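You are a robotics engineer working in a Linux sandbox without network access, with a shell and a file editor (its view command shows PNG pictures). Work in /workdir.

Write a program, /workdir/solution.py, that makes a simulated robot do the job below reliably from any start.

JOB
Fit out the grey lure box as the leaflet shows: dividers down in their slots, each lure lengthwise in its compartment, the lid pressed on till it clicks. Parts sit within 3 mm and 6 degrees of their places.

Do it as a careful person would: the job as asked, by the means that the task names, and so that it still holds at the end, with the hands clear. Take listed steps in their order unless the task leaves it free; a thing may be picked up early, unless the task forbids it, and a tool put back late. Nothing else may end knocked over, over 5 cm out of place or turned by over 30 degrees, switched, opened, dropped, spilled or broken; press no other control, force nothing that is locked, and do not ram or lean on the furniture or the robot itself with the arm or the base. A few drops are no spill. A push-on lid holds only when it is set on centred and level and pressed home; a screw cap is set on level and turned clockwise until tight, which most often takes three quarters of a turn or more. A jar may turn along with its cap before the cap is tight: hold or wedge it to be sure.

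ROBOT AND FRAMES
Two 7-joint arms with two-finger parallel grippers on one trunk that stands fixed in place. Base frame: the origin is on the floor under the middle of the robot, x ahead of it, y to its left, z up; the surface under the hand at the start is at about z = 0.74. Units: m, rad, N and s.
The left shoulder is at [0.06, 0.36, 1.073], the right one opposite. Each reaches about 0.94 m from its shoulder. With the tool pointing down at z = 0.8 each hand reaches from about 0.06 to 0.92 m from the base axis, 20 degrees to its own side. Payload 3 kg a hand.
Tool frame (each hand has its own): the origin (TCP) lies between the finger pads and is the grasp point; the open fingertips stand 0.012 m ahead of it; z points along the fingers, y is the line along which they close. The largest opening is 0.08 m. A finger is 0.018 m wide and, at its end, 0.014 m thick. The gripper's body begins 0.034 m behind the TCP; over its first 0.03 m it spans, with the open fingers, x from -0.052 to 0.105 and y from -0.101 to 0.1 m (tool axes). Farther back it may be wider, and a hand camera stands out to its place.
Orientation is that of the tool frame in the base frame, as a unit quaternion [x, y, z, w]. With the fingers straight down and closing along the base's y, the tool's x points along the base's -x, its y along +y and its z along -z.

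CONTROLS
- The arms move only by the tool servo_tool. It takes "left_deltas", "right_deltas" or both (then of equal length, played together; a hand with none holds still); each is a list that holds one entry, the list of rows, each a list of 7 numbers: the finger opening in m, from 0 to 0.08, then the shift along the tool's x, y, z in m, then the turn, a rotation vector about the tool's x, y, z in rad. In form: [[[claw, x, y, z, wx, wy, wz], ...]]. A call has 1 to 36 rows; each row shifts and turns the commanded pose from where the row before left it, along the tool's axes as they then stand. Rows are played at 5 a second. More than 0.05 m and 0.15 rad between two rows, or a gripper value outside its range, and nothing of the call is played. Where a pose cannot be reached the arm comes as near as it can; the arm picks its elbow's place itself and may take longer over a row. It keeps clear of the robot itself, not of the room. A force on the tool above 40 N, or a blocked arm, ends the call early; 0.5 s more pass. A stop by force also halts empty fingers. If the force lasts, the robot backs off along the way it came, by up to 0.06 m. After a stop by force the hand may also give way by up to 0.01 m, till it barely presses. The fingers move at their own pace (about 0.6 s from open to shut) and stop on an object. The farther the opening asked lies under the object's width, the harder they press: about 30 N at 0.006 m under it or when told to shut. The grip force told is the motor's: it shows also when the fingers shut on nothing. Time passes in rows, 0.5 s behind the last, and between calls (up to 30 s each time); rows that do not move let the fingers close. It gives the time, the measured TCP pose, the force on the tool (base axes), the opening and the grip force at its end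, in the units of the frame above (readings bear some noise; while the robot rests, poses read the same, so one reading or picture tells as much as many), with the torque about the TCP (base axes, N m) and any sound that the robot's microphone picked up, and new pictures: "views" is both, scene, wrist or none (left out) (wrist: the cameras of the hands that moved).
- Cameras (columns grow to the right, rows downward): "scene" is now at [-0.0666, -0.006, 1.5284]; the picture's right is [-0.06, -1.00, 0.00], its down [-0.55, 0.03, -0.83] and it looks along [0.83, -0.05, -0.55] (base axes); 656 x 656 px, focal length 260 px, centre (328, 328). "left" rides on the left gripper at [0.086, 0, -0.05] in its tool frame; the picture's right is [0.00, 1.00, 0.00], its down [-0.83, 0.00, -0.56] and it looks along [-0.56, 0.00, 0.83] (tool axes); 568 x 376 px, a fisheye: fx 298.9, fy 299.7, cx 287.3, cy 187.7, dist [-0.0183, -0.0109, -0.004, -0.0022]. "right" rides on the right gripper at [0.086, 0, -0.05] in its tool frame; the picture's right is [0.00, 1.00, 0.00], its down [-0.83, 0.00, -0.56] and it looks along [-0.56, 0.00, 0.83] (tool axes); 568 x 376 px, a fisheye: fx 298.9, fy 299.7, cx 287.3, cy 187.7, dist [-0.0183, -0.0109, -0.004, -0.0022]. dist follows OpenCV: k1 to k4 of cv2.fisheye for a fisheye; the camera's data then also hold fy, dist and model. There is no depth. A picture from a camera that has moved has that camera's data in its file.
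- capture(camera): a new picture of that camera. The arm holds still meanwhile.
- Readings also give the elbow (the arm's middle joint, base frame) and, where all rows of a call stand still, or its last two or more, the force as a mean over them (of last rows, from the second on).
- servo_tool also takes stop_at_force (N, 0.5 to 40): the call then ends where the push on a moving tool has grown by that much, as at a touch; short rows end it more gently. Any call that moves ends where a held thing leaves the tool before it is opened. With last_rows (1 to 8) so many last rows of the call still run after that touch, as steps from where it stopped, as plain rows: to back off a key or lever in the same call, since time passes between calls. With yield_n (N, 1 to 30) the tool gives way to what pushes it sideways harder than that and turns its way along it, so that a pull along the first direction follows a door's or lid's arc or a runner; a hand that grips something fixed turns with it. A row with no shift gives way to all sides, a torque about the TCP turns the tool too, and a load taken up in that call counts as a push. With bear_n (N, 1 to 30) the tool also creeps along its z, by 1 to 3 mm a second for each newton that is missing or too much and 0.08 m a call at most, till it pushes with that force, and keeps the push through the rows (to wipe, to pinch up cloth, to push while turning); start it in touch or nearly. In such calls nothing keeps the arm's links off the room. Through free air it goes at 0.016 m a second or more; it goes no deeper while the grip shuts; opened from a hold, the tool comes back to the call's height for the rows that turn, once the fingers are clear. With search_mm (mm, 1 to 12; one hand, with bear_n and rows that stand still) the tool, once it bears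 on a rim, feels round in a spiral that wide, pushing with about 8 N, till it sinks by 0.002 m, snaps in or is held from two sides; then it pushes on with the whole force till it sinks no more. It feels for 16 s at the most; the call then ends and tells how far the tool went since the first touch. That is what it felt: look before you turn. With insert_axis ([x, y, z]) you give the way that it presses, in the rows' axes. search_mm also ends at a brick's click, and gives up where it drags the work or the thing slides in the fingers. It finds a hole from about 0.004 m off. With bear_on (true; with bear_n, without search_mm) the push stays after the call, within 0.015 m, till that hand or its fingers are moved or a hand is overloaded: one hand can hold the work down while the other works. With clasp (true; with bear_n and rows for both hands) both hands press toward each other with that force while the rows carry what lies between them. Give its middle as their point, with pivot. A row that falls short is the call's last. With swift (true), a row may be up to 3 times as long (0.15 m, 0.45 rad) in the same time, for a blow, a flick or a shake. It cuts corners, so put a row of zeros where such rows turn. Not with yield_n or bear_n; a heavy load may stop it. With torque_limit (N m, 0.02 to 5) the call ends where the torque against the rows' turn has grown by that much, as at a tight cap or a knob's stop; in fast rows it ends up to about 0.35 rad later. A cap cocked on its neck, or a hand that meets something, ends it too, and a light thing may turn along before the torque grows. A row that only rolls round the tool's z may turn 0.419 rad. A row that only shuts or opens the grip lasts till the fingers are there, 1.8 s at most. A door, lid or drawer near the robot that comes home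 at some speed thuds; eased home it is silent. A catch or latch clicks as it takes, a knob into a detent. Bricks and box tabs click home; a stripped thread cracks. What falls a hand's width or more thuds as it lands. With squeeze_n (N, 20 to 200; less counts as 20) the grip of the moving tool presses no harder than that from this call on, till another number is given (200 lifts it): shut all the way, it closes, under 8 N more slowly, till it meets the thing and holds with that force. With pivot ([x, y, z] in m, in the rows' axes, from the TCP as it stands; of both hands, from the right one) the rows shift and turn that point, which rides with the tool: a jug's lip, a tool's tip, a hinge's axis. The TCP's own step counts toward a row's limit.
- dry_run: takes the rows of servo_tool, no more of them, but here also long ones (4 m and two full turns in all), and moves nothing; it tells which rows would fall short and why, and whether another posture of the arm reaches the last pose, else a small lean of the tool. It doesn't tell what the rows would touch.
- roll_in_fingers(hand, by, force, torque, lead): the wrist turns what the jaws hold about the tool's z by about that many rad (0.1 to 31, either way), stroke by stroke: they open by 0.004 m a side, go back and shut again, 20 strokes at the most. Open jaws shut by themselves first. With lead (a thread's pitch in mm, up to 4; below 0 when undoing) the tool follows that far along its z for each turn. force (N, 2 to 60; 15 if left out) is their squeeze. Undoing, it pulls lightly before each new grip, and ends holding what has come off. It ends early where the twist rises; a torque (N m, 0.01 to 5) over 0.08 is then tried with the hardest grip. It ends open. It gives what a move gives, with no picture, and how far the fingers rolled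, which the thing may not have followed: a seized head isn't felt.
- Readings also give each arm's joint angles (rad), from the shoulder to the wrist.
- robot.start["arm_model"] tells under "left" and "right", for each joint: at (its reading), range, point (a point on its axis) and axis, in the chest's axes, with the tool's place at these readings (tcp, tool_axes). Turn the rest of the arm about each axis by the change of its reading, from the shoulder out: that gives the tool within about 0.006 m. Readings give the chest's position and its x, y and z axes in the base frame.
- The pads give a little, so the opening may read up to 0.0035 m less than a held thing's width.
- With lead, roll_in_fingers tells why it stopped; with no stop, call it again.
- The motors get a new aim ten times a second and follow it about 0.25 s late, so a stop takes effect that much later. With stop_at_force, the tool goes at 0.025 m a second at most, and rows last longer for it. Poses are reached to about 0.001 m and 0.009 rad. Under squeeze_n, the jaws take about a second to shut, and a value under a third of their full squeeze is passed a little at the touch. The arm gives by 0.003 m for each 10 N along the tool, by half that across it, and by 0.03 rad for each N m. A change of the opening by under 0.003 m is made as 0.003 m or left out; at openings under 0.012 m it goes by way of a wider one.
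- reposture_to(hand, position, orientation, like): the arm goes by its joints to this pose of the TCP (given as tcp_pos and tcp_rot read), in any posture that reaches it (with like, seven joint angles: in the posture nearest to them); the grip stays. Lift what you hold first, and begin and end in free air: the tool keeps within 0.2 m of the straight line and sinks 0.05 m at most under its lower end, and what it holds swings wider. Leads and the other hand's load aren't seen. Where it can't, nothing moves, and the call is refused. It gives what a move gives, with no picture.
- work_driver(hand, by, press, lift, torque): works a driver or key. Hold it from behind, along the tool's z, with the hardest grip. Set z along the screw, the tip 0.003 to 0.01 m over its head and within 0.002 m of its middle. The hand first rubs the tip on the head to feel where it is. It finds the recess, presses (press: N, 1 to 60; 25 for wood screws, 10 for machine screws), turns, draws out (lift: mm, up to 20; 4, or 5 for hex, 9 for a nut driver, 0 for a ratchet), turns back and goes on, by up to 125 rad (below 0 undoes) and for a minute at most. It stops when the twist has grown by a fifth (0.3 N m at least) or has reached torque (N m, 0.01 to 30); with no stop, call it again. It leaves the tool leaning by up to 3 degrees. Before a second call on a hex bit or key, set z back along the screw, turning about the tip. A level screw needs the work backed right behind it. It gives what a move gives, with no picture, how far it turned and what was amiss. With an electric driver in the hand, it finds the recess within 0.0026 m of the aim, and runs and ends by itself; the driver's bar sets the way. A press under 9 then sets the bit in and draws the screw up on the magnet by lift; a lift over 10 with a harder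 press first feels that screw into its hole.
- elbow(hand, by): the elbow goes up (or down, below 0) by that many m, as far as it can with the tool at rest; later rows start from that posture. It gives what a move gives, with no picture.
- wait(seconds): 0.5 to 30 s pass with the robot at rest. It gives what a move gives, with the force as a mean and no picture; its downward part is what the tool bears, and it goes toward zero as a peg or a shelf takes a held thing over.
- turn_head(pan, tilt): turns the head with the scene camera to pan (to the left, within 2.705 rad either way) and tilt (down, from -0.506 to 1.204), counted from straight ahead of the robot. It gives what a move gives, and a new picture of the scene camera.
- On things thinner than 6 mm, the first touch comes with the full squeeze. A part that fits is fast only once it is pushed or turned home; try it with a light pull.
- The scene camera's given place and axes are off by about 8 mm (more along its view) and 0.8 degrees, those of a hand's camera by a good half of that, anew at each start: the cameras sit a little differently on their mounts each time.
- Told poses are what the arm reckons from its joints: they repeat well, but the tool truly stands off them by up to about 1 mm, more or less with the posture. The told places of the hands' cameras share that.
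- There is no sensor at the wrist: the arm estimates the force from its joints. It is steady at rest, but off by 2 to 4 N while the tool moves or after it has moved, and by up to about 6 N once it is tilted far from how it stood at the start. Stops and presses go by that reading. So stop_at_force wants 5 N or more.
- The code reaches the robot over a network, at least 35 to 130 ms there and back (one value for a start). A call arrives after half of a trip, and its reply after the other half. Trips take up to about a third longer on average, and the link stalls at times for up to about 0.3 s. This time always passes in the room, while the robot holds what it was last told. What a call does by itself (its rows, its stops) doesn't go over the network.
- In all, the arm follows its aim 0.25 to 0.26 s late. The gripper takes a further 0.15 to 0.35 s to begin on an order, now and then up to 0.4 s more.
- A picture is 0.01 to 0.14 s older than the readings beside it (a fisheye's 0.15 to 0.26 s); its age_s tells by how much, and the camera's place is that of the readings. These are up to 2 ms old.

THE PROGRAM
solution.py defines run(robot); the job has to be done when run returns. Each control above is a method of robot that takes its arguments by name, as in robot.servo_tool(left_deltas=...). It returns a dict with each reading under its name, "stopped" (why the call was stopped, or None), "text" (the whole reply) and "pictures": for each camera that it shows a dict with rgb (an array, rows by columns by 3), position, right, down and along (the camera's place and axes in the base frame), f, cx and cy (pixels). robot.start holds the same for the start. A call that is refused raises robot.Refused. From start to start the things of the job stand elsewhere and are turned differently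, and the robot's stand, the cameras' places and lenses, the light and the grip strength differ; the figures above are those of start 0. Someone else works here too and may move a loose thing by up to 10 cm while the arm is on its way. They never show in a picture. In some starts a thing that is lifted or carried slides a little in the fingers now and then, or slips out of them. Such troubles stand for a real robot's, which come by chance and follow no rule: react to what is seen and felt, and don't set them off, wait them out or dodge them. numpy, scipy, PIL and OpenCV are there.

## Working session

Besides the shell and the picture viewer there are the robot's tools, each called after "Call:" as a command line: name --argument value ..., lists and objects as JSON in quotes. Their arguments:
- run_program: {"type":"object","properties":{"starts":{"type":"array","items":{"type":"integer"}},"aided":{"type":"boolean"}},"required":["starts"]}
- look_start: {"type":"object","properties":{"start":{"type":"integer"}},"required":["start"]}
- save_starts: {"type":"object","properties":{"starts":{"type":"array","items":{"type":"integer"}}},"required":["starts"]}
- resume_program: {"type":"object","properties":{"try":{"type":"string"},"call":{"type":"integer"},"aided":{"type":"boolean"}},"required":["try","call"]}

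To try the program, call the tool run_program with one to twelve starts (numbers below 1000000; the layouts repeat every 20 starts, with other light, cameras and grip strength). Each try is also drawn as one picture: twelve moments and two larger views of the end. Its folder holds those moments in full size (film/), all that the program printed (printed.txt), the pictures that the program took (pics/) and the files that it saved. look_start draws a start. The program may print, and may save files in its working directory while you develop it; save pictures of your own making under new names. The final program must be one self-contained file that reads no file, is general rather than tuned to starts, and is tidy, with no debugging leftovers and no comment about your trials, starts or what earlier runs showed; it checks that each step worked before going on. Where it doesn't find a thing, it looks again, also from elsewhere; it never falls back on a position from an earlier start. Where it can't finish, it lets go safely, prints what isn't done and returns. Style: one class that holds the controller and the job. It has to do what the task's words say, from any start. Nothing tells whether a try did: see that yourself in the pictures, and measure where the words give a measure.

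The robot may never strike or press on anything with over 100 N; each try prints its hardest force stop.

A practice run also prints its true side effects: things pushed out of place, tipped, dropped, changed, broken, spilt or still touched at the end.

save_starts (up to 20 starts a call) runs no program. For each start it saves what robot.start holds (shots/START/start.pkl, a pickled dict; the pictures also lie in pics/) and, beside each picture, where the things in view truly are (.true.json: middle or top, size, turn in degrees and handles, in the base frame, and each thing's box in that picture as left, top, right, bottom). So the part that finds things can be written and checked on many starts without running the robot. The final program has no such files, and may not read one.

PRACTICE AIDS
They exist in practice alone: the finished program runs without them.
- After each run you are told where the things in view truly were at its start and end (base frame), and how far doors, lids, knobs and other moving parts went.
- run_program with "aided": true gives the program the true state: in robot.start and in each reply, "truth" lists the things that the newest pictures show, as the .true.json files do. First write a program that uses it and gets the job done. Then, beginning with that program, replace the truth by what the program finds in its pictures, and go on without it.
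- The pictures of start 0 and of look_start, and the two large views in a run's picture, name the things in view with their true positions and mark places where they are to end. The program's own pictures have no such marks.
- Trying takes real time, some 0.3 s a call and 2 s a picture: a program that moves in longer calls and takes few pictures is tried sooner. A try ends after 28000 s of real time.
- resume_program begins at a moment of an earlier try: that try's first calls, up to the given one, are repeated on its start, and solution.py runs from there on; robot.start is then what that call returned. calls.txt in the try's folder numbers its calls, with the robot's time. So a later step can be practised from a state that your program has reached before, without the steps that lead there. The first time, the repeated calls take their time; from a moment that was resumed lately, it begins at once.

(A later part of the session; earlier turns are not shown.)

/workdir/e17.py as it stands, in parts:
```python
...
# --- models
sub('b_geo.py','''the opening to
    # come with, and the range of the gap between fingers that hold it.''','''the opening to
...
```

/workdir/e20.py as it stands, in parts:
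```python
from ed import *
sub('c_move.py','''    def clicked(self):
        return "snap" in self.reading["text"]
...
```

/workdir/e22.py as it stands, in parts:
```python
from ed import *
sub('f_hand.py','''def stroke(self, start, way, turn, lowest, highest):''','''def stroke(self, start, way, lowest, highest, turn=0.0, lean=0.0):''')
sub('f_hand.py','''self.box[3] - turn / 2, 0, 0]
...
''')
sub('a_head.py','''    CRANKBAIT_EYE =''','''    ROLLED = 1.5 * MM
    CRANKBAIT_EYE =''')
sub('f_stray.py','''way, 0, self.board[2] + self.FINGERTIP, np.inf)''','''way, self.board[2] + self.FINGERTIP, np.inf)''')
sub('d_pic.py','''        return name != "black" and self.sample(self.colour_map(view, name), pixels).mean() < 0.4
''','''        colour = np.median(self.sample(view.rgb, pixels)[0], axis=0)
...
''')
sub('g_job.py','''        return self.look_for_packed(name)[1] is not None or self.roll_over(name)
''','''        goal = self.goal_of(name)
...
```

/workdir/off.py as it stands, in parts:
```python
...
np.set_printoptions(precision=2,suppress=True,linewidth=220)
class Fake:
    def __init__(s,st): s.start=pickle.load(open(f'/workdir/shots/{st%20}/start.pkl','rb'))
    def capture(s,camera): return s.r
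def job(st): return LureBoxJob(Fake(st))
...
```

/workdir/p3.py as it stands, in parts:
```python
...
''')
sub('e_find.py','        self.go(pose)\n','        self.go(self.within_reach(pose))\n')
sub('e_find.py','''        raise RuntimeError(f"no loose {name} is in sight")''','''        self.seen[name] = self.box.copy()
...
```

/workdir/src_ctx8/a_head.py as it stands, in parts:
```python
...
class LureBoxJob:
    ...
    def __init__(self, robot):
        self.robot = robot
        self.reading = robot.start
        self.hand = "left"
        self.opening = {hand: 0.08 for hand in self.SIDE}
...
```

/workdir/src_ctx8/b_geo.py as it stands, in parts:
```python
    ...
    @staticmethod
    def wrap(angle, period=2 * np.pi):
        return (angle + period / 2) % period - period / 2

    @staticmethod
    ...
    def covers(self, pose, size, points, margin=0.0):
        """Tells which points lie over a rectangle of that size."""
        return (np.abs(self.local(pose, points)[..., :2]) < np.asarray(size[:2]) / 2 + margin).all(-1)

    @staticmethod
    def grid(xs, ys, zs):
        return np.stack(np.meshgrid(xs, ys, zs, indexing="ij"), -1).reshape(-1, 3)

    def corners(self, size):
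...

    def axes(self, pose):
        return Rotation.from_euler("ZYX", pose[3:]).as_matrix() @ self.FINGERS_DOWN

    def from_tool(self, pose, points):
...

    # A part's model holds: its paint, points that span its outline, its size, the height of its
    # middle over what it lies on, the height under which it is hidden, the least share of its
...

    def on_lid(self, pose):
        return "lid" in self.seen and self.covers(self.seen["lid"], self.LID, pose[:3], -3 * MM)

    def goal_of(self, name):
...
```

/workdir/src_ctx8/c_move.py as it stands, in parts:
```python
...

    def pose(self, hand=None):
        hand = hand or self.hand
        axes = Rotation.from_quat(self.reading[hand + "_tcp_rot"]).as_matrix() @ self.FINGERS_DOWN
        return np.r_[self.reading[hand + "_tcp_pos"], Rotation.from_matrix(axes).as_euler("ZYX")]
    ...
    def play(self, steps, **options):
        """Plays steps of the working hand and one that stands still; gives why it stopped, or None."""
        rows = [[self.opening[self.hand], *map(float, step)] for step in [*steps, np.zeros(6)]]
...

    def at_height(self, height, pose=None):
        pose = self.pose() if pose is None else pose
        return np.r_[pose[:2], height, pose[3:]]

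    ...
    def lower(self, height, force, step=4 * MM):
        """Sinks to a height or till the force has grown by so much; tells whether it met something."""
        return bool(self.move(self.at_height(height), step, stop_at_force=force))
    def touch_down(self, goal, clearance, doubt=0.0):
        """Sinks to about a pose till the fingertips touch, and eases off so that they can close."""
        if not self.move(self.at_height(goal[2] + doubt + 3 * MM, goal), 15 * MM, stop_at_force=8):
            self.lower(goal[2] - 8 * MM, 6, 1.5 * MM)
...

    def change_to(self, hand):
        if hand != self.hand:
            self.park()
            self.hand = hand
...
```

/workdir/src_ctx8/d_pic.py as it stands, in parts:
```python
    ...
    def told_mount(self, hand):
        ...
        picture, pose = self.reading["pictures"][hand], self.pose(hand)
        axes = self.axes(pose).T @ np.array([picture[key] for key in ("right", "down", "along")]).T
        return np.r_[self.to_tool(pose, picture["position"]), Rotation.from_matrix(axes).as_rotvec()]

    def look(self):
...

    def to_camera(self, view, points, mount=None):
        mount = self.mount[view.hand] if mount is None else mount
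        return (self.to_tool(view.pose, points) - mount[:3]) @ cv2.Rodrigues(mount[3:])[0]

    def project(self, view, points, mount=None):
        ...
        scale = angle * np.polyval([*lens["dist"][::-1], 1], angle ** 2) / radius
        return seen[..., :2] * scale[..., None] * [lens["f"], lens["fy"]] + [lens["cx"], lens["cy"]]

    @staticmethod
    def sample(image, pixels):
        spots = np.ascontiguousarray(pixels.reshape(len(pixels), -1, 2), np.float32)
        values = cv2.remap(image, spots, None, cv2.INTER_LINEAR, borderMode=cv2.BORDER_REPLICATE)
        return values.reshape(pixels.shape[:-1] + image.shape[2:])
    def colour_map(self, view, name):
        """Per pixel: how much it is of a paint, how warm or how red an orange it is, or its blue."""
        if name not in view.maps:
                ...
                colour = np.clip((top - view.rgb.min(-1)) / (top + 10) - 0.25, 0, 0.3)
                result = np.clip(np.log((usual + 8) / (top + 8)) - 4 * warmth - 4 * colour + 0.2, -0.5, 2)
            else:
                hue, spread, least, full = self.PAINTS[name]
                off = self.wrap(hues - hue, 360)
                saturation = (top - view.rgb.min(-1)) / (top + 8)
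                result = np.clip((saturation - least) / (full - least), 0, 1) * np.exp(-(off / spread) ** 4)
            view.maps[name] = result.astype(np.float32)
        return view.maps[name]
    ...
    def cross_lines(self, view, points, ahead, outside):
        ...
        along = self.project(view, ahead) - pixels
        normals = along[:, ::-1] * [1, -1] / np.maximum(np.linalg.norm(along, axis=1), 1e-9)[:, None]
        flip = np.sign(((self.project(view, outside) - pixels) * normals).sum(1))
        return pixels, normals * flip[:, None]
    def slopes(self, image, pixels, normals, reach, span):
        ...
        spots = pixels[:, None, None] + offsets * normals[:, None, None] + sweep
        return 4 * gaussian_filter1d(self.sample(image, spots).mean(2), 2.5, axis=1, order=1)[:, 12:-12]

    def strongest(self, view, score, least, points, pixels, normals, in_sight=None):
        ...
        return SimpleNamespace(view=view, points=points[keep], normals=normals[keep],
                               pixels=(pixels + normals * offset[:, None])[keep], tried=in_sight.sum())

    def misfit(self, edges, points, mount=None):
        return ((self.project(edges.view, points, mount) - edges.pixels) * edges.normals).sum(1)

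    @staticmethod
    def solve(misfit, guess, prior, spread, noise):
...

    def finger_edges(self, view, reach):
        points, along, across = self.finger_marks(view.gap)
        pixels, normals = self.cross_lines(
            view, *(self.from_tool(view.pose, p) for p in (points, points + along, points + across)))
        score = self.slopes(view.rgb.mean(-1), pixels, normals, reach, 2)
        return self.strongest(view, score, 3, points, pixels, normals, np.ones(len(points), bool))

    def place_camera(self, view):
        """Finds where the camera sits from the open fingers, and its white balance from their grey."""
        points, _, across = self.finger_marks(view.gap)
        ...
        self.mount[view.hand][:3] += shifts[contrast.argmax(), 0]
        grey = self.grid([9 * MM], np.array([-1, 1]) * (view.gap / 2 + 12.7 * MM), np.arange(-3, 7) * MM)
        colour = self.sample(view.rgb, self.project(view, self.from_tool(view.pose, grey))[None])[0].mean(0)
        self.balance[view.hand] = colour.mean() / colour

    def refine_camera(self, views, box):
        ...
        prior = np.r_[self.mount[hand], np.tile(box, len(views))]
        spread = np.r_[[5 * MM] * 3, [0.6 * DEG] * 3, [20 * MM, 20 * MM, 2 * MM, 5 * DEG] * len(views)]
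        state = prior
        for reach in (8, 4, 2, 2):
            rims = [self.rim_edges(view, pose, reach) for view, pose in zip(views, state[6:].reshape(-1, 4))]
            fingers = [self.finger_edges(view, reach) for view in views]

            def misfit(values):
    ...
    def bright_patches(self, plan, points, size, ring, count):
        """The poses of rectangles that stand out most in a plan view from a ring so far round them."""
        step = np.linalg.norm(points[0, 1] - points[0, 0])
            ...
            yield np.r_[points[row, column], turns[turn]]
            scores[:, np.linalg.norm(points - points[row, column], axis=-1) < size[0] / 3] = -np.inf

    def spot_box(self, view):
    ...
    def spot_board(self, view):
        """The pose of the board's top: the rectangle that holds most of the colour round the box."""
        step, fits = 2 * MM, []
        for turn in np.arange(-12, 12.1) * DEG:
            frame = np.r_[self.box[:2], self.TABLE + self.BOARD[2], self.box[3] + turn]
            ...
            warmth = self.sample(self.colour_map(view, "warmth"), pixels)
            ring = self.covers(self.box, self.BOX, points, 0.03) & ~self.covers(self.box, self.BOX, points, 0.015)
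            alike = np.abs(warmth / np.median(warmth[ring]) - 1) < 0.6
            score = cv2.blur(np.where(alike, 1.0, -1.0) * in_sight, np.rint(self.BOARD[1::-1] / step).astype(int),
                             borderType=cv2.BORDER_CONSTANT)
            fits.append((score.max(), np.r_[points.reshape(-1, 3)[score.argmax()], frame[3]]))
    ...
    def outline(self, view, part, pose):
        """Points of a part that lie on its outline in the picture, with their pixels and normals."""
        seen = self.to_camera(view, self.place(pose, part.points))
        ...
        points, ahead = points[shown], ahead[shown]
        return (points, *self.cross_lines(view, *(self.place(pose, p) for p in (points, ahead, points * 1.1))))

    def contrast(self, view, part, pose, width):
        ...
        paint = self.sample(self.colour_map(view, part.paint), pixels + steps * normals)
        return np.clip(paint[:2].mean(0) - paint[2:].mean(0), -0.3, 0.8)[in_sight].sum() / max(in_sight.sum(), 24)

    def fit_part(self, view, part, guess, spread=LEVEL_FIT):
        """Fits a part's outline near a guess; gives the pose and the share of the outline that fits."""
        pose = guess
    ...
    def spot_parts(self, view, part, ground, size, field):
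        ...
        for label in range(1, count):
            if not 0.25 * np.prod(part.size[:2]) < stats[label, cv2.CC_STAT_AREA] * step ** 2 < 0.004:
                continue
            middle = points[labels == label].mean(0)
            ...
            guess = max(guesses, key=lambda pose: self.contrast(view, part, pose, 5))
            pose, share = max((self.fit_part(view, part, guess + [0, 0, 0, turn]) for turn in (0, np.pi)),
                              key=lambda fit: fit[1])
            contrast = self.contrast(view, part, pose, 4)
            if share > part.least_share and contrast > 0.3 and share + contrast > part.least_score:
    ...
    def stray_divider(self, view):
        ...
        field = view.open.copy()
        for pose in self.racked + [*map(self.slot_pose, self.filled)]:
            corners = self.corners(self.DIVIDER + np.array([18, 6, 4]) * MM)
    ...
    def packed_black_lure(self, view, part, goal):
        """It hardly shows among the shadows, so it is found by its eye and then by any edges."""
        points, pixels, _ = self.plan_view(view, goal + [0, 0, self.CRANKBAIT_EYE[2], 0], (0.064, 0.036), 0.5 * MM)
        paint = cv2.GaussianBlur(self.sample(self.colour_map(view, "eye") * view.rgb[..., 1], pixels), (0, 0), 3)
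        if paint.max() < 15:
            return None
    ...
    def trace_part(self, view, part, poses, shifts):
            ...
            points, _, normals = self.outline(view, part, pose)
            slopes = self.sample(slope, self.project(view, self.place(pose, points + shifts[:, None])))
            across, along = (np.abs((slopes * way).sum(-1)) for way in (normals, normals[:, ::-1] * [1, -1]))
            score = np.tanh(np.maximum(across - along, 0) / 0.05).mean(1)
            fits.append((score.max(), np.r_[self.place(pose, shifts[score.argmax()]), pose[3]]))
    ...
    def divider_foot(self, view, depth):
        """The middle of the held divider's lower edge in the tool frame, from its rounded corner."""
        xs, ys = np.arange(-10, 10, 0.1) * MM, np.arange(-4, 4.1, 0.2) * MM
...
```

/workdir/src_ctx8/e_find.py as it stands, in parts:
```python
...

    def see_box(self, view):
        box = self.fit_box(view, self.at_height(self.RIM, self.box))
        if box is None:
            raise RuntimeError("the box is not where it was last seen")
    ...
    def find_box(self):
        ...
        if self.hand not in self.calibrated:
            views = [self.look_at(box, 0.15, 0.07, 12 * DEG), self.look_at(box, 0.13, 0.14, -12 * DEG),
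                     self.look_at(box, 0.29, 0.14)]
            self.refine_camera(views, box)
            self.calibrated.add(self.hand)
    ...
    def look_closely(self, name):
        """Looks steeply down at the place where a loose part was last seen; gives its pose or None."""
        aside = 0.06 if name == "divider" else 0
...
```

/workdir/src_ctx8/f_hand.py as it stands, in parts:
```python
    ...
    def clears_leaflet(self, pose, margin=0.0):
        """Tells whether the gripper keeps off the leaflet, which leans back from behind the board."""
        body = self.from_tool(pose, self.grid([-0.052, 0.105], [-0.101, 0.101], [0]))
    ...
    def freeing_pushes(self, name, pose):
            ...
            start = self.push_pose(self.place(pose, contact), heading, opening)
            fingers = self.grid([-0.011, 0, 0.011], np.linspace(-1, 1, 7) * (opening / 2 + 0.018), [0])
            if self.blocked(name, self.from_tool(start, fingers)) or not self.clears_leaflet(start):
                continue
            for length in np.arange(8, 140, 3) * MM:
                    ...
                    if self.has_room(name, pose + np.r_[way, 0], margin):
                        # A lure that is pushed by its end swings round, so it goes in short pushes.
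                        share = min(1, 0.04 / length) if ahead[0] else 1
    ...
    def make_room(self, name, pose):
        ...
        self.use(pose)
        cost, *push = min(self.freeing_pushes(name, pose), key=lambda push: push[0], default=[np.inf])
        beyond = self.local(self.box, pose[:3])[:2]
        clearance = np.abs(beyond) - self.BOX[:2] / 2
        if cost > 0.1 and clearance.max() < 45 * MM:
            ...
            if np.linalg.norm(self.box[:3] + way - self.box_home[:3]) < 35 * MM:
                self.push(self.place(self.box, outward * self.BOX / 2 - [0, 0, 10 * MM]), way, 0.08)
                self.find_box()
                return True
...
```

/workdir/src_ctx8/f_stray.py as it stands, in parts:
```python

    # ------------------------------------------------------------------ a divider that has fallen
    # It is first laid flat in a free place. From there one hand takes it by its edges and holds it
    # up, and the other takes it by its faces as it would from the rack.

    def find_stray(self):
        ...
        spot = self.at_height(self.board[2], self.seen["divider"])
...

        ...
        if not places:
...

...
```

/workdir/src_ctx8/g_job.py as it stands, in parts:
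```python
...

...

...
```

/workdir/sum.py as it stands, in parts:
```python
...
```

```bash
cd /workdir && cat > tidy1.py <<'E'
from ed import *
f='b_geo.py'
sub(f,'''    def wrap(angle, period=2 * np.pi):
''','''    def wrap(angle, period=2 * np.pi):
        """The angle, brought to within half a period of zero."""
''')
sub(f,'''        return (np.abs(self.local(pose, points)[..., :2]) < np.asarray(size[:2]) / 2 + margin).all(-1)
''','''        offsets = np.abs(self.local(pose, points)[..., :2])
        return (offsets < np.asarray(size[:2]) / 2 + margin).all(-1)
''')
sub(f,'''    def grid(xs, ys, zs):
''','''    def grid(xs, ys, zs):
        """All points that these coordinates make, one to a row."""
''')
sub(f,'''    def axes(self, pose):
''','''    def axes(self, pose):
        """The tool's axes in a pose of the hand, as columns."""
''')
sub(f,'''    def on_lid(self, pose):
''','''    def on_lid(self, pose):
        """Tells whether a pose lies over the lid as it was last seen."""
''')
sub(f,'''    # A part's model holds: its paint''','''    # ------------------------------------------------------------------ the parts and their places
    # A part's model holds: its paint''')

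f='c_move.py'
sub(f,'''    def pose(self, hand=None):
''','''    def pose(self, hand=None):
        """The pose of a hand, by default the working one, in the newest reading."""
''')
sub(f,'''"""Plays steps of the working hand and one that stands still; gives why it stopped, or None."""''',
 '''"""Plays steps of the working hand and a still one; gives why it stopped, or None."""''')
sub(f,'''    def at_height(self, height, pose=None):
''','''    def at_height(self, height, pose=None):
        """A pose, by default the working hand's, at another height."""
''')
sub(f,'''"""Sinks to a height or till the force has grown by so much; tells whether it met something."""''',
 '''"""Sinks to a height or till the force grows by so much; tells whether it met something."""''')
sub(f,'''"""Sinks to about a pose till the fingertips touch, and eases off so that they can close."""
        if not self.move(self.at_height(goal[2] + doubt + 3 * MM, goal), 15 * MM, stop_at_force=8):''',
'''"""Sinks to about a pose till the fingertips touch, and eases off so that they can close."""
        if not self.move(self.at_height(goal[2] + doubt + 3 * MM, goal), 15 * MM, stop_at_force=8):''')
sub(f,'''    def change_to(self, hand):
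''','''    def change_to(self, hand):
        """Makes a hand the working one, with the other parked and its own camera calibrated."""
''')

f='d_pic.py'
sub(f,'''        axes = self.axes(pose).T @ np.array([picture[key] for key in ("right", "down", "along")]).T
        return np.r_[self.to_tool(pose, picture["position"]), Rotation.from_matrix(axes).as_rotvec()]
''','''        axes = np.array([picture[key] for key in ("right", "down", "along")]).T
        turn = Rotation.from_matrix(self.axes(pose).T @ axes)
        return np.r_[self.to_tool(pose, picture["position"]), turn.as_rotvec()]
''')
sub(f,'''    def to_camera(self, view, points, mount=None):
''','''    def to_camera(self, view, points, mount=None):
        """Takes points from the base frame to the frame of a picture's camera."""
''')
sub(f,'''        return seen[..., :2] * scale[..., None] * [lens["f"], lens["fy"]] + [lens["cx"], lens["cy"]]
''','''        return seen[..., :2] * scale[..., None] * [lens["f"], lens["fy"]] + [lens["cx"], lens["cy"]]
''')
sub(f,'''    def sample(image, pixels):
''','''    def sample(image, pixels):
        """The image's values at pixels that may lie between whole ones."""
''')
sub(f,'''"""Per pixel: how much it is of a paint, how warm or how red an orange it is, or its blue."""''',
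'''"""Per pixel: how much it is of a paint, how warm or red an orange it is, or its blue."""''')
sub(f,'''                result = np.clip(np.log((usual + 8) / (top + 8)) - 4 * warmth - 4 * colour + 0.2, -0.5, 2)
''','''                darkness = np.log((usual + 8) / (top + 8))
                result = np.clip(darkness - 4 * warmth - 4 * colour + 0.2, -0.5, 2)
''')
sub(f,'''                off = self.wrap(hues - hue, 360)
                saturation = (top - view.rgb.min(-1)) / (top + 8)
                result = np.clip((saturation - least) / (full - least), 0, 1) * np.exp(-(off / spread) ** 4)
''','''                likeness = np.exp(-(self.wrap(hues - hue, 360) / spread) ** 4)
                saturation = (top - view.rgb.min(-1)) / (top + 8)
                result = np.clip((saturation - least) / (full - least), 0, 1) * likeness
''')
sub(f,'''        normals = along[:, ::-1] * [1, -1] / np.maximum(np.linalg.norm(along, axis=1), 1e-9)[:, None]
''','''        lengths = np.maximum(np.linalg.norm(along, axis=1), 1e-9)
        normals = along[:, ::-1] * [1, -1] / lengths[:, None]
''')
sub(f,'''        return 4 * gaussian_filter1d(self.sample(image, spots).mean(2), 2.5, axis=1, order=1)[:, 12:-12]
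''','''        profiles = self.sample(image, spots).mean(2)
        return 4 * gaussian_filter1d(profiles, 2.5, axis=1, order=1)[:, 12:-12]
''')
sub(f,'''                               pixels=(pixels + normals * offset[:, None])[keep], tried=in_sight.sum())

    def misfit(self, edges, points, mount=None):
''','''                               pixels=(pixels + normals * offset[:, None])[keep],
                               tried=in_sight.sum())

    def misfit(self, edges, points, mount=None):
        """By how many pixels these points show off the edges that were found for them."""
''')
sub(f,'''    def finger_edges(self, view, reach):
        points, along, across = self.finger_marks(view.gap)
        pixels, normals = self.cross_lines(
            view, *(self.from_tool(view.pose, p) for p in (points, points + along, points + across)))
''','''    def finger_edges(self, view, reach):
        """Finds the pads' edges within so many pixels of where they are expected."""
        points, along, across = self.finger_marks(view.gap)
        pixels, normals = self.cross_lines(
            view, *self.from_tool(view.pose, [points, points + along, points + across]))
''')
sub(f,'''"""Finds where the camera sits from the open fingers, and its white balance from their grey."""''',
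'''"""Finds the camera's place from the open fingers, and its white balance from their grey."""''')
sub(f,'''        grey = self.grid([9 * MM], np.array([-1, 1]) * (view.gap / 2 + 12.7 * MM), np.arange(-3, 7) * MM)
        colour = self.sample(view.rgb, self.project(view, self.from_tool(view.pose, grey))[None])[0].mean(0)
''','''        backs = np.array([-1, 1]) * (view.gap / 2 + 12.7 * MM)
        grey = self.from_tool(view.pose, self.grid([9 * MM], backs, np.arange(-3, 7) * MM))
        colour = self.sample(view.rgb, self.project(view, grey)[None])[0].mean(0)
''')
sub(f,'''        spread = np.r_[[5 * MM] * 3, [0.6 * DEG] * 3, [20 * MM, 20 * MM, 2 * MM, 5 * DEG] * len(views)]
''','''        spread = [5 * MM] * 3 + [0.6 * DEG] * 3 + [20 * MM, 20 * MM, 2 * MM, 5 * DEG] * len(views)
''')
sub(f,'''            rims = [self.rim_edges(view, pose, reach) for view, pose in zip(views, state[6:].reshape(-1, 4))]
''','''            rims = [self.rim_edges(view, pose, reach)
                    for view, pose in zip(views, state[6:].reshape(-1, 4))]
''')
sub(f,'''        pixels, normals = self.cross_lines(
            view, *(self.place(box, p) for p in (points, points + half[:, [1, 0, 2]], points + half)))
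''','''        pixels, normals = self.cross_lines(
            view, *self.place(box, [points, points + half[:, [1, 0, 2]], points + half]))
''')
sub(f,'''"""The poses of rectangles that stand out most in a plan view from a ring so far round them."""''',
'''"""The poses of the rectangles in a plan view that stand out most from a ring round them."""''')
sub(f,'''            scores[:, np.linalg.norm(points - points[row, column], axis=-1) < size[0] / 3] = -np.inf
''','''            scores[:, np.linalg.norm(points - points[row, column], axis=-1) < size[0] / 3] = -np.inf
''')
sub(f,'''"""The pose of the board's top: the rectangle that holds most of the colour round the box."""
        step, fits = 2 * MM, []
''','''"""The pose of the board's top: the rectangle with most of the colour round the box."""
        step, fits = 2 * MM, []
        window = np.rint(self.BOARD[1::-1] / step).astype(int)
''')
sub(f,'''            ring = self.covers(self.box, self.BOX, points, 0.03) & ~self.covers(self.box, self.BOX, points, 0.015)
            alike = np.abs(warmth / np.median(warmth[ring]) - 1) < 0.6
            score = cv2.blur(np.where(alike, 1.0, -1.0) * in_sight, np.rint(self.BOARD[1::-1] / step).astype(int),
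''','''            inner, outer = (self.covers(self.box, self.BOX, points, ring) for ring in (0.015, 0.03))
            alike = np.abs(warmth / np.median(warmth[outer & ~inner]) - 1) < 0.6
            score = cv2.blur(np.where(alike, 1.0, -1.0) * in_sight, window,
''')
sub(f,'''"""Points of a part that lie on its outline in the picture, with their pixels and normals."""''',
'''"""Points of a part that lie on its outline in a picture, with their pixels and normals."""''')
sub(f,'''        return (points, *self.cross_lines(view, *(self.place(pose, p) for p in (points, ahead, points * 1.1))))
''','''        return (points, *self.cross_lines(view, *self.place(pose, [points, ahead, points * 1.1])))
''')
sub(f,'''        return np.clip(paint[:2].mean(0) - paint[2:].mean(0), -0.3, 0.8)[in_sight].sum() / max(in_sight.sum(), 24)
''','''        drops = np.clip(paint[:2].mean(0) - paint[2:].mean(0), -0.3, 0.8)
        return drops[in_sight].sum() / max(in_sight.sum(), 24)
''')
sub(f,'''"""Fits a part's outline near a guess; gives the pose and the share of the outline that fits."""''',
'''"""Fits a part's outline near a guess; gives the pose and the share of it that fits."""''')
sub(f,'''            if not 0.25 * np.prod(part.size[:2]) < stats[label, cv2.CC_STAT_AREA] * step ** 2 < 0.004:
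''','''            area = stats[label, cv2.CC_STAT_AREA] * step ** 2
            if not 0.25 * np.prod(part.size[:2]) < area < 0.004:
''')
sub(f,'''            pose, share = max((self.fit_part(view, part, guess + [0, 0, 0, turn]) for turn in (0, np.pi)),
                              key=lambda fit: fit[1])
''','''            fits = [self.fit_part(view, part, guess + [0, 0, 0, turn]) for turn in (0, np.pi)]
            pose, share = max(fits, key=lambda fit: fit[1])
''')
sub(f,'''        points, pixels, _ = self.plan_view(view, goal + [0, 0, self.CRANKBAIT_EYE[2], 0], (0.064, 0.036), 0.5 * MM)
        paint = cv2.GaussianBlur(self.sample(self.colour_map(view, "eye") * view.rgb[..., 1], pixels), (0, 0), 3)
''','''        level = goal + [0, 0, self.CRANKBAIT_EYE[2], 0]
        points, pixels, _ = self.plan_view(view, level, (0.064, 0.036), 0.5 * MM)
        paint = self.sample(self.colour_map(view, "eye") * view.rgb[..., 1], pixels)
        paint = cv2.GaussianBlur(paint, (0, 0), 3)
''')
sub(f,'''            slopes = self.sample(slope, self.project(view, self.place(pose, points + shifts[:, None])))
            across, along = (np.abs((slopes * way).sum(-1)) for way in (normals, normals[:, ::-1] * [1, -1]))
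''','''            pixels = self.project(view, self.place(pose, points + shifts[:, None]))
            slopes = self.sample(slope, pixels)
            across, along = (np.abs((slopes * way).sum(-1))
                             for way in (normals, normals[:, ::-1] * [1, -1]))
''')
sub(f,'''"""The middle of the held divider's lower edge in the tool frame, from its rounded corner."""''',
'''"""The middle of the held divider's lower edge in the tool frame, found by its corner."""''')

f='e_find.py'
sub(f,'''    def see_box(self, view):
''','''    def see_box(self, view):
        """Notes where a picture shows the box, which must be near its last place."""
''')
sub(f,'''            views = [self.look_at(box, 0.15, 0.07, 12 * DEG), self.look_at(box, 0.13, 0.14, -12 * DEG),
''','''            views = [self.look_at(box, 0.15, 0.07, 12 * DEG),
                     self.look_at(box, 0.13, 0.14, -12 * DEG),
''')
sub(f,'''"""Looks steeply down at the place where a loose part was last seen; gives its pose or None."""''',
'''"""Looks steeply down at where a loose part was last seen; gives its pose or None."""''')

f='f_hand.py'
sub(f,'''"""Tells whether the gripper keeps off the leaflet, which leans back from behind the board."""''',
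'''"""Tells whether the gripper keeps off the leaflet, which leans back behind the board."""''')
sub(f,'''            fingers = self.grid([-0.011, 0, 0.011], np.linspace(-1, 1, 7) * (opening / 2 + 0.018), [0])
            if self.blocked(name, self.from_tool(start, fingers)) or not self.clears_leaflet(start):
''','''            span = np.linspace(-1, 1, 7) * (opening / 2 + 0.018)
            fingers = self.from_tool(start, self.grid([-0.011, 0, 0.011], span, [0]))
            if self.blocked(name, fingers) or not self.clears_leaflet(start):
''')
sub(f,'''                        # A lure that is pushed by its end swings round, so it goes in short pushes.''',
'''                        # A lure that is pushed by its end swings round: it goes in short pushes.''')
sub(f,'''        cost, *push = min(self.freeing_pushes(name, pose), key=lambda push: push[0], default=[np.inf])
''','''        cost, *push = min(self.freeing_pushes(name, pose), key=lambda push: push[0],
                          default=[np.inf])
''')
sub(f,'''                self.push(self.place(self.box, outward * self.BOX / 2 - [0, 0, 10 * MM]), way, 0.08)
''','''                wall = self.place(self.box, outward * self.BOX / 2 - [0, 0, 10 * MM])
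                self.push(wall, way, 0.08)
''')

f='f_stray.py'
sub(f,'''"""Gives the pose and size of a fallen divider; None if none shows or it stands in the rack."""''',
'''"""The pose and size of a fallen divider; None if none shows or it stands in the rack."""''')
sub(f,'''        walls = [(self.box + np.r_[self.place(self.box, [x, y, 0]) - self.box[:3], 0], size)
''','''        walls = [(np.r_[self.place(self.box, [x, y, 0]), self.box[3]], size)
''')
sub(f,'''        upright = [(pose, self.DIVIDER) for pose in self.racked + [*map(self.slot_pose, self.filled)]]
''','''        upright = [(pose, self.DIVIDER) for pose in self.upright_dividers()]
''')
sub('d_pic.py','''for pose in self.racked + [*map(self.slot_pose, self.filled)]:''','''for pose in self.upright_dividers():''')
open('src/b_geo.py','a').write('''
    def upright_dividers(self):
        """The poses of the dividers that stand in the rack or in their slots."""
        return self.racked + [self.slot_pose(slot) for slot in self.filled]
''')
sub(f,'''                hindrance = self.blocked("divider", points, fixtures=False) + abs(aside) / MM + rank
''','''                parts = self.blocked("divider", points, fixtures=False)
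                hindrance = parts + abs(aside) / MM + rank
''')
sub(f,'''        places = self.place(self.board, self.grid(np.arange(-0.1, 0.04, 0.01), np.arange(-0.33, 0.34, 0.01), [0]))
        places = [place for place in places if not self.blocked("divider", place + room)]
''','''        spots = self.grid(np.arange(-0.1, 0.04, 0.01), np.arange(-0.33, 0.34, 0.01), [0])
        places = [place for place in self.place(self.board, spots)
                  if not self.blocked("divider", place + room)]
''')
sub(f,'''        return min(places, key=lambda place: min(self.stretch(hand, start, place) for hand in self.SIDE)
                   + 0.3 * np.linalg.norm(place[:2] - start[:2]))
''','''        return min(places, key=lambda place: 0.3 * np.linalg.norm(place[:2] - start[:2])
                   + min(self.stretch(hand, start, place) for hand in self.SIDE))
''')
sub(f,'''"""Takes a fallen divider on; gives how far its foot lies ahead of the TCP once it is held."""''',
'''"""Takes a fallen divider one step on; once it is held upright, gives its foot's depth."""''')
sub(f,'''        flat = np.abs(size - self.DIVIDER[[0, 2]]).max() < 2.5 * MM and self.pose()[2] < grip[2] + 2 * MM
        self.carry("divider", self.at_height(self.CLEAR + 0.025))
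        if flat and np.allclose(grip[:2], pose[:2]) and abs(self.wrap(grip[3] - pose[3] - np.pi / 2)) < DEG:
''','''        flat = (np.abs(size - self.DIVIDER[[0, 2]]).max() < 2.5 * MM
                and self.pose()[2] < grip[2] + 2 * MM)
        square = (np.allclose(grip[:2], pose[:2])
                  and abs(self.wrap(grip[3] - pose[3] - np.pi / 2)) < DEG)
        self.carry("divider", self.at_height(self.CLEAR + 0.025))
        if flat and square:
''')
sub(f,'''        down = np.r_[place[:2], self.board[2] + self.FINGERTIP + 2 * MM, -135 * DEG * self.SIDE[self.hand], 0, 0]
''','''        yaw = -135 * DEG * self.SIDE[self.hand]
        down = np.r_[place[:2], self.board[2] + self.FINGERTIP + 2 * MM, yaw, 0, 0]
''')
sub(f,'''"""Passes a divider, held by its edges with its foot to the camera, to the other hand's faces."""''',
'''"""Passes a divider, held by its edges with its foot to the camera, to the other hand."""''')
sub(f,'''    # ------------------------------------------------------------------ a divider that has fallen
    # It is first laid flat in a free place. From there one hand takes it by its edges and holds it
    # up, and the other takes it by its faces as it would from the rack.''','''    # ------------------------------------------------------------------ a divider that has fallen
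    # It is first laid flat in a free place. From there one hand takes it by its edges and holds it
    # up, and the other takes it by its faces as it would from the rack.''')

f='g_job.py'
sub(f,'''    def divider_is_down(self, slot):
        self.use(self.slot_pose(slot))
        view = self.look_into_box(self.slot_pose(slot) + [0, 0.045 * self.SIDE[self.hand], 0, 0])
''','''    def divider_is_down(self, slot):
        """Looks whether a divider stands in a slot, no higher than it should."""
        self.use(self.slot_pose(slot))
        view = self.look_into_box(self.slot_pose(slot) + [0, 0.045 * self.SIDE[self.hand], 0, 0])
''')
sub(f,'''    def run(self):
''','''    def run(self):
        """Works through the leaflet's stages in order; one that lacks a part ends the job."""
''')
E
python3 tidy1.py && awk 'length>100 {print FILENAME":"FNR": "length": "$0}' src/*.py
```

```text
src/d_pic.py:316: 101:         """The poses of all such parts on a level rectangle and in a mask of pixels, surest first."""
```

```bash
cd /workdir && python3 - <<'E'
from ed import *
sub('d_pic.py','''"""The poses of all such parts on a level rectangle and in a mask of pixels, surest first."""''','''"""The poses of such parts on a level rectangle and in a mask of pixels, surest first."""''')
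sub('a_head.py','''        self.reading = robot.start
''','''        self.troubles = (RuntimeError, ValueError, LookupError, robot.Refused)
        self.reading = robot.start
''')
sub('g_job.py','except (RuntimeError, self.robot.Refused) as trouble:','except self.troubles as trouble:',0)
s=open('off.py').read().replace("class Fake:\n","class Fake:\n    Refused=RuntimeError\n"); open('off.py','w').write(s)
E
./dev.sh; wc -l solution.py
```

```text
1595 solution.py
```

Call:
run_program --starts '[100,101,102,103,105,106]' --aided true

```text
start 100: the program ran to its end; ended at 480 s after 346 calls; force stops 0; side effects: none; picture: runs/053_start100/film.png
truly, at the start (base frame, m): orange divider middle [0.558, -0.215, 0.771], turned -90.0 degrees; orange divider middle [0.558, -0.257, 0.771], turned -90.0 degrees; orange divider middle [0.558, -0.299, 0.771], turned -90.0 degrees; orange divider middle [0.558, -0.341, 0.771], turned -90.0 degrees; green minnow lure middle [0.68, -0.245, 0.762], turned -76.0 degrees; blue minnow lure middle [0.755, 0.01, 0.762], turned -76.0 degrees; pink popper lure middle [0.625, -0.245, 0.763], turned -88.0 degrees; purple pencil lure middle [0.755, -0.12, 0.762], turned -76.0 degrees; red crankbait lure middle [0.625, -0.355, 0.763], turned -81.0 degrees; yellow crankbait lure middle [0.775, 0.12, 0.763], turned -81.0 degrees; black crankbait lure middle [0.735, -0.245, 0.763], turned -81.0 degrees; clear lid middle [0.625, 0.223, 0.767], turned 61.0 degrees; grey lure box middle [0.625, -0.05, 0.771], turned -90.0 degrees; lure packing board middle [0.67, -0.05, 0.753], turned -90.0 degrees; lure box leaflet middle [0.963, -0.07, 0.873], turned -95.0 degrees
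truly, at the end (base frame, m): orange divider middle [0.669, -0.05, 0.772], turned -90.0 degrees; orange divider middle [0.625, -0.049, 0.772], turned -90.0 degrees; orange divider middle [0.581, -0.014, 0.772], turned -90.0 degrees; orange divider middle [0.581, -0.084, 0.772], turned -90.0 degrees; green minnow lure middle [0.669, 0.004, 0.766], turned -75.0 degrees; blue minnow lure middle [0.669, -0.102, 0.766], turned -75.0 degrees; pink popper lure middle [0.625, 0.003, 0.767], turned -88.0 degrees; purple pencil lure middle [0.625, -0.102, 0.766], turned -75.0 degrees; red crankbait lure middle [0.582, 0.021, 0.767], turned -80.0 degrees; yellow crankbait lure middle [0.582, -0.049, 0.767], turned -79.0 degrees; black crankbait lure middle [0.581, -0.121, 0.767], turned -81.0 degrees; clear lid middle [0.625, -0.049, 0.794], turned 90.0 degrees
The box is fitted out.

start 101: the program ran to its end; ended at 461 s after 338 calls; force stops 0; side effects: none; picture: runs/053_start101/film.png
truly, at the start (base frame, m): orange divider middle [0.558, -0.015, 0.771], turned -90.0 degrees; orange divider middle [0.558, -0.057, 0.771], turned -90.0 degrees; orange divider middle [0.558, -0.099, 0.771], turned -90.0 degrees; orange divider middle [0.558, -0.141, 0.771], turned -90.0 degrees; green minnow lure middle [0.68, -0.045, 0.762], turned -75.0 degrees; blue minnow lure middle [0.755, 0.21, 0.762], turned -75.0 degrees; pink popper lure middle [0.625, -0.045, 0.763], turned -88.0 degrees; purple pencil lure middle [0.755, 0.08, 0.762], turned -74.0 degrees; red crankbait lure middle [0.625, -0.155, 0.763], turned -80.0 degrees; yellow crankbait lure middle [0.775, 0.32, 0.763], turned -80.0 degrees; black crankbait lure middle [0.735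, -0.045, 0.763], turned -80.0 degrees; clear lid middle [0.605, 0.495, 0.767], turned 104.0 degrees; grey lure box middle [0.625, 0.15, 0.771], turned -90.0 degrees; lure packing board middle [0.67, 0.15, 0.753], turned -90.0 degrees
truly, at the end (base frame, m): orange divider middle [0.668, 0.151, 0.772], turned -90.0 degrees; orange divider middle [0.624, 0.152, 0.772], turned -91.0 degrees; orange divider middle [0.58, 0.187, 0.772], turned -90.0 degrees; orange divider middle [0.58, 0.116, 0.772], turned -90.0 degrees; green minnow lure middle [0.67, 0.204, 0.766], turned -74.0 degrees; blue minnow lure middle [0.668, 0.1, 0.766], turned -74.0 degrees; pink popper lure middle [0.625, 0.204, 0.767], turned -89.0 degrees; purple pencil lure middle [0.624, 0.099, 0.766], turned -74.0 degrees; red crankbait lure middle [0.58, 0.222, 0.767], turned -81.0 degrees; yellow crankbait lure middle [0.58, 0.152, 0.767], turned -81.0 degrees; black crankbait lure middle [0.578, 0.079, 0.767], turned -84.0 degrees; clear lid middle [0.624, 0.151, 0.794], turned 90.0 degrees
Trouble: the black does not show where it was last seen
The box is fitted out.

start 102: the program ran to its end; ended at 573 s after 428 calls; force stops 0; side effects: none; picture: runs/053_start102/film.png
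truly, at the start (base frame, m): orange divider middle [0.408, -0.165, 0.771], turned -90.0 degrees; orange divider middle [0.408, -0.207, 0.771], turned -90.0 degrees; orange divider middle [0.408, -0.249, 0.771], turned -90.0 degrees; orange divider middle [0.408, -0.291, 0.771], turned -90.0 degrees; green minnow lure middle [0.53, -0.195, 0.762], turned -75.0 degrees; blue minnow lure middle [0.605, 0.06, 0.762], turned -75.0 degrees; pink popper lure middle [0.475, -0.195, 0.763], turned -88.0 degrees; purple pencil lure middle [0.605, -0.07, 0.762], turned -75.0 degrees; red crankbait lure middle [0.475, -0.305, 0.763], turned -81.0 degrees; yellow crankbait lure middle [0.625, 0.17, 0.763], turned -81.0 degrees; black crankbait lure middle [0.585, -0.195, 0.763], turned -81.0 degrees; clear lid middle [0.466, 0.24, 0.767], turned -14.0 degrees; grey lure box middle [0.475, 0.0, 0.771], turned -90.0 degrees; lure packing board middle [0.52, 0.0, 0.753], turned -90.0 degrees; lure box leaflet middle [0.819, 0.022, 0.873], turned -88.0 degrees
truly, at the end (base frame, m): orange divider middle [0.521, 0.001, 0.772], turned -90.0 degrees; orange divider middle [0.477, 0.001, 0.772], turned -90.0 degrees; orange divider middle [0.433, 0.036, 0.772], turned -90.0 degrees; orange divider middle [0.433, -0.034, 0.772], turned -90.0 degrees; green minnow lure middle [0.522, 0.054, 0.766], turned -75.0 degrees; blue minnow lure middle [0.522, -0.052, 0.766], turned -75.0 degrees; pink popper lure middle [0.477, 0.054, 0.767], turned -89.0 degrees; purple pencil lure middle [0.478, -0.052, 0.766], turned -76.0 degrees; red crankbait lure middle [0.433, 0.072, 0.767], turned -81.0 degrees; yellow crankbait lure middle [0.432, 0.001, 0.767], turned -80.0 degrees; black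 crankbait lure middle [0.434, -0.069, 0.767], turned -81.0 degrees; clear lid middle [0.477, 0.001, 0.794], turned -90.0 degrees
Trouble: the black does not show where it was last seen
Trouble: the yellow lies too near the leaflet
Trouble: the lid does not go over the box's rim
The box is fitted out.

start 103: the program ran to its end; ended at 450 s after 328 calls; force stops 0; side effects: none; picture: runs/053_start103/film.png
truly, at the start (base frame, m): orange divider middle [0.508, -0.165, 0.771], turned -90.0 degrees; orange divider middle [0.508, -0.207, 0.771], turned -90.0 degrees; orange divider middle [0.508, -0.249, 0.771], turned -90.0 degrees; orange divider middle [0.508, -0.291, 0.771], turned -90.0 degrees; green minnow lure middle [0.63, -0.195, 0.762], turned -76.0 degrees; blue minnow lure middle [0.705, 0.06, 0.762], turned -76.0 degrees; pink popper lure middle [0.575, -0.195, 0.763], turned -88.0 degrees; purple pencil lure middle [0.705, -0.07, 0.762], turned -76.0 degrees; red crankbait lure middle [0.575, -0.305, 0.763], turned -81.0 degrees; yellow crankbait lure middle [0.725, 0.17, 0.763], turned -81.0 degrees; black crankbait lure middle [0.685, -0.195, 0.763], turned -81.0 degrees; clear lid middle [0.58, 0.252, 0.767], turned -90.0 degrees; grey lure box middle [0.575, 0.0, 0.771], turned -90.0 degrees; lure packing board middle [0.62, 0.0, 0.753], turned -90.0 degrees
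truly, at the end (base frame, m): orange divider middle [0.618, 0.0, 0.772], turned -90.0 degrees; orange divider middle [0.574, 0.0, 0.772], turned -90.0 degrees; orange divider middle [0.53, 0.035, 0.772], turned -90.0 degrees; orange divider middle [0.531, -0.035, 0.772], turned -90.0 degrees; green minnow lure middle [0.619, 0.053, 0.766], turned -74.0 degrees; blue minnow lure middle [0.619, -0.053, 0.766], turned -75.0 degrees; pink popper lure middle [0.574, 0.052, 0.767], turned -89.0 degrees; purple pencil lure middle [0.575, -0.053, 0.766], turned -74.0 degrees; red crankbait lure middle [0.531, 0.071, 0.767], turned -80.0 degrees; yellow crankbait lure middle [0.53, 0.0, 0.767], turned -78.0 degrees; black crankbait lure middle [0.53, -0.07, 0.767], turned -83.0 degrees; clear lid middle [0.575, 0.0, 0.794], turned -90.0 degrees
The box is fitted out.

start 105: the program ran to its end; ended at 415 s after 317 calls; force stops 0; side effects: none; picture: runs/053_start105/film.png
truly, at the start (base frame, m): orange divider middle [0.408, -0.015, 0.771], turned -90.0 degrees; orange divider middle [0.408, -0.057, 0.771], turned -90.0 degrees; orange divider middle [0.408, -0.099, 0.771], turned -90.0 degrees; orange divider middle [0.408, -0.141, 0.771], turned -90.0 degrees; green minnow lure middle [0.53, -0.045, 0.762], turned -73.0 degrees; blue minnow lure middle [0.605, 0.21, 0.762], turned -73.0 degrees; pink popper lure middle [0.475, -0.045, 0.763], turned -88.0 degrees; purple pencil lure middle [0.605, 0.08, 0.762], turned -73.0 degrees; red crankbait lure middle [0.475, -0.155, 0.763], turned -79.0 degrees; yellow crankbait lure middle [0.625, 0.32, 0.763], turned -79.0 degrees; black crankbait lure middle [0.585, -0.045, 0.763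], turned -79.0 degrees; clear lid middle [0.435, 0.463, 0.767], turned 114.0 degrees; grey lure box middle [0.475, 0.15, 0.771], turned -90.0 degrees; lure packing board middle [0.52, 0.15, 0.753], turned -90.0 degrees; lure box leaflet middle [0.8, 0.119, 0.873], turned -85.0 degrees
truly, at the end (base frame, m): orange divider middle [0.517, 0.15, 0.772], turned -90.0 degrees; orange divider middle [0.473, 0.15, 0.772], turned -90.0 degrees; orange divider middle [0.429, 0.185, 0.772], turned -90.0 degrees; orange divider middle [0.429, 0.115, 0.772], turned -90.0 degrees; green minnow lure middle [0.518, 0.203, 0.766], turned -74.0 degrees; blue minnow lure middle [0.518, 0.098, 0.766], turned -74.0 degrees; pink popper lure middle [0.473, 0.203, 0.767], turned -89.0 degrees; purple pencil lure middle [0.474, 0.097, 0.766], turned -74.0 degrees; red crankbait lure middle [0.43, 0.221, 0.767], turned -79.0 degrees; yellow crankbait lure middle [0.429, 0.151, 0.767], turned -78.0 degrees; black crankbait lure middle [0.429, 0.078, 0.767], turned -83.0 degrees; clear lid middle [0.473, 0.151, 0.794], turned 90.0 degrees; grey lure box middle [0.473, 0.151, 0.771], turned -90.0 degrees
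The box is fitted out.

start 106: the program ran to its end; ended at 435 s after 334 calls; force stops 0; side effects: none; picture: runs/053_start106/film.png
truly, at the start (base frame, m): orange divider middle [0.408, -0.165, 0.771], turned -90.0 degrees; orange divider middle [0.408, -0.207, 0.771], turned -90.0 degrees; orange divider middle [0.408, -0.249, 0.771], turned -90.0 degrees; orange divider middle [0.408, -0.291, 0.771], turned -90.0 degrees; green minnow lure middle [0.53, -0.195, 0.762], turned -76.0 degrees; blue minnow lure middle [0.605, 0.06, 0.762], turned -76.0 degrees; pink popper lure middle [0.475, -0.195, 0.763], turned -88.0 degrees; purple pencil lure middle [0.605, -0.07, 0.762], turned -76.0 degrees; red crankbait lure middle [0.475, -0.305, 0.763], turned -81.0 degrees; yellow crankbait lure middle [0.625, 0.17, 0.763], turned -81.0 degrees; black crankbait lure middle [0.585, -0.195, 0.763], turned -81.0 degrees; clear lid middle [0.48, 0.252, 0.767], turned -90.0 degrees; grey lure box middle [0.475, 0.0, 0.771], turned -90.0 degrees; lure packing board middle [0.52, 0.0, 0.753], turned -90.0 degrees; lure box leaflet middle [0.795, 0.017, 0.873], turned -88.0 degrees
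truly, at the end (base frame, m): orange divider middle [0.52, 0.002, 0.772], turned -90.0 degrees; orange divider middle [0.476, 0.002, 0.772], turned -90.0 degrees; orange divider middle [0.431, 0.037, 0.772], turned -90.0 degrees; orange divider middle [0.431, -0.033, 0.772], turned -90.0 degrees; green minnow lure middle [0.519, 0.055, 0.766], turned -72.0 degrees; blue minnow lure middle [0.519, -0.051, 0.766], turned -72.0 degrees; pink popper lure middle [0.474, 0.054, 0.767], turned -89.0 degrees; purple pencil lure middle [0.475, -0.05, 0.766], turned -72.0 degrees; red crankbait lure middle [0.43, 0.073, 0.767], turned -77.0 degrees; yellow crankbait lure middle [0.432, 0.001, 0.767], turned -78.0 degrees; black crankbait lure middle [0.43, -0.069, 0.767], turned -80.0 degrees; clear lid middle [0.475, 0.002, 0.794], turned -90.0 degrees
The box is fitted out.
```

```bash
cd /workdir && ls runs/053_start102 | grep -v pkl; python3 sum.py 053; grep -n -e '!' -e close_lid -e 'play' runs/053_start102/log.txt | cut -c1-200 | tail -20; tail -32 runs/053_start102/log.txt | cut -c1-220
```

```text
calls.txt
film
film.png
log.txt
pics
printed.txt
solution.py
053_start100 drags 9 sweeps 0 rolls 0 room 1 | The box is fitted out.
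053_start101 drags 7 sweeps 0 rolls 0 room 1 | the black does not show where it was last seen | The box is fitted out.
053_start102 drags 9 sweeps 0 rolls 0 room 2 | the black does not show where it was last seen | the yellow lies too near the leaflet | the lid does not go over the box's rim | The box is fitted out.
053_start103 drags 7 sweeps 0 rolls 0 room 1 | The box is fitted out.
053_start105 drags 7 sweeps 0 rolls 0 room 1 | The box is fitted out.
053_start106 drags 7 sweeps 0 rolls 0 room 1 | The box is fitted out.
108: ! pick_up the black does not show where it was last seen
109:! pack_lure the black does not show where it was last seen
157: ! pick_up the yellow lies too near the leaflet
158:! pack_lure the yellow lies too near the leaflet
270:> close_lid () t 501.4 left q [0.4 0.4 0.3] max q1 0.95
279:! close_lid the lid does not go over the box's rim
284:> close_lid () t 541.4 left q [ 0.2 -0.1  0.6] max q1 0.95
293:  * play stopped in row 8 (left hand): the force on the tool changed by as much as was asked; the commanded pose now lies on the row's line, as far along as the tool got ['heard: snap'] [ -0.2   1
295:< close_lid  = True 
< centre_lure  = False 
> centre_lure (yellow) t 500.2 left q [0.5 0.3 0.2] max q1 0.95
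 - see_box (v102) = None [477.8   1.6 789. ] yaw 0.34 TRUE est-true [0.8 0.6 1. ] rel.box 
 - packed_lure (v102, yellow) = [-45.3  -0.2 768.  -90.2] err [-0.8  0.1 -0.  -0.5] TRUE est-true [0.5 0.4 1. ] rel.box [-45.   0.] yaw -80.0 tilt 90 z [0.758, 0.776]
< centre_lure  = True 
> close_lid () t 501.4 left q [0.4 0.4 0.3] max q1 0.95
 - find (lid) = [-10.4 238.8 772.3 166.6] 
   - lower (0.7703, 6, 0.0015) = True at [-11.1 238.8 776.3 -13.4  -0.2  -0.3] F [1.5, 2.3, -0.4] 
  - touch_down ([-11.  239.3 778.3 -13.2   0.    0. ], 0.001) = None at [-11.1 238.8 777.2 -13.4  -0.2  -0.4]
 - pick_up (lid, [-10.4 238.8 772.3 166.6]) = [-11.  239.3 771.2 166.8] gap 0.0136
 - seat_in_hand (v105, black, [0.1 0.5 6.1 0. ]) = [-0.6 -0.   6.1  0. ] TRUE est-true [1.4 0.2 4.2] rel.box [-11. 239.] yaw -14.0 tilt 0 z [0.754, 0.78]
 - see_box (v106) = None [478.3   1.4 789.1] yaw 0.53 TRUE est-true [1.3 0.4 1.1] rel.box 
 - seat_in_hand (v106, black, [-0.6 -0.   6.1  0. ]) = [-1.2 -0.4  6.1  0. ] TRUE est-true [ 0.8 -1.1 11.4] rel.box [ 0. 45.] yaw -89.0 tilt 0 z [0.819, 0.846]
 - lower (0.7985, 6, 0.003) = True at [  0.1   0.4 812.4 -89.5  -0.2  -0. ] F [-0.7, 3.5, 1.3] 
! close_lid the lid does not go over the box's rim
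> withdraw () t 522.1 left q [0.3 0.5 0.4] max q1 0.95
 - lower (0.7773, 8) = True at [-10.8 238.5 783.9 -13.2  -0.2  -0.3] F [1.4, 2.8, -1.2] 
> find_box () t 537.9 left q [-0.2 -0.5 -0.2] max q1 0.95
< find_box  = v107 
> close_lid () t 541.4 left q [ 0.2 -0.1  0.6] max q1 0.95
 - find (lid) = [-10.4 238.5 772.3 -13.1] 
   - lower (0.7703, 6, 0.0015) = True at [-11.  238.7 776.3 -12.9  -0.1  -0.1] F [1.2, 1.3, 1.2] 
  - touch_down ([-10.5 238.5 778.3 -13.    0.    0. ], 0.001) = None at [-11.  238.5 777.4 -12.9  -0.2  -0.1]
 - pick_up (lid, [-10.4 238.5 772.3 -13.1]) = [-10.5 238.5 771.4 -13. ] gap 0.0136
 - seat_in_hand (v110, black, [-0.6  0.1  5.9  0. ]) = [-1.2 -0.   5.9  0. ] TRUE est-true [1.  0.2 4.4] rel.box [-10. 238.] yaw -13.0 tilt 0 z [0.754, 0.78]
 - see_box (v111) = None [478.4   1.1 789. ] yaw 0.56 TRUE est-true [1.4 0.1 1. ] rel.box 
 - seat_in_hand (v111, black, [-1.2 -0.   5.9  0. ]) = [-1.3 -0.   5.9  0. ] TRUE est-true [ 1.1 -1.   4.5] rel.box [-1. 44.] yaw -90.0 tilt 0 z [0.826, 0.853]
 - lower (0.7982, 6, 0.003) = True at [  0.    0.6 805.7 -89.5  -0.2  -0. ] F [1.0, 4.1, -1.1] 
  * play stopped in row 8 (left hand): the force on the tool changed by as much as was asked; the commanded pose now lies on the row's line, as far along as the tool got ['heard: snap'] [ -0.2   1.1 804.6 -89.5  -0.2  -0
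 - lower (0.7857, 25, 0.002) = True at [ -0.2   1.1 804.6 -89.5  -0.2  -0. ] F [0.4, 3.9, -0.8] ['heard: snap']
< close_lid  = True 
> withdraw () t 566.3 left q [0.2 0.5 0.4] max q1 0.95
```

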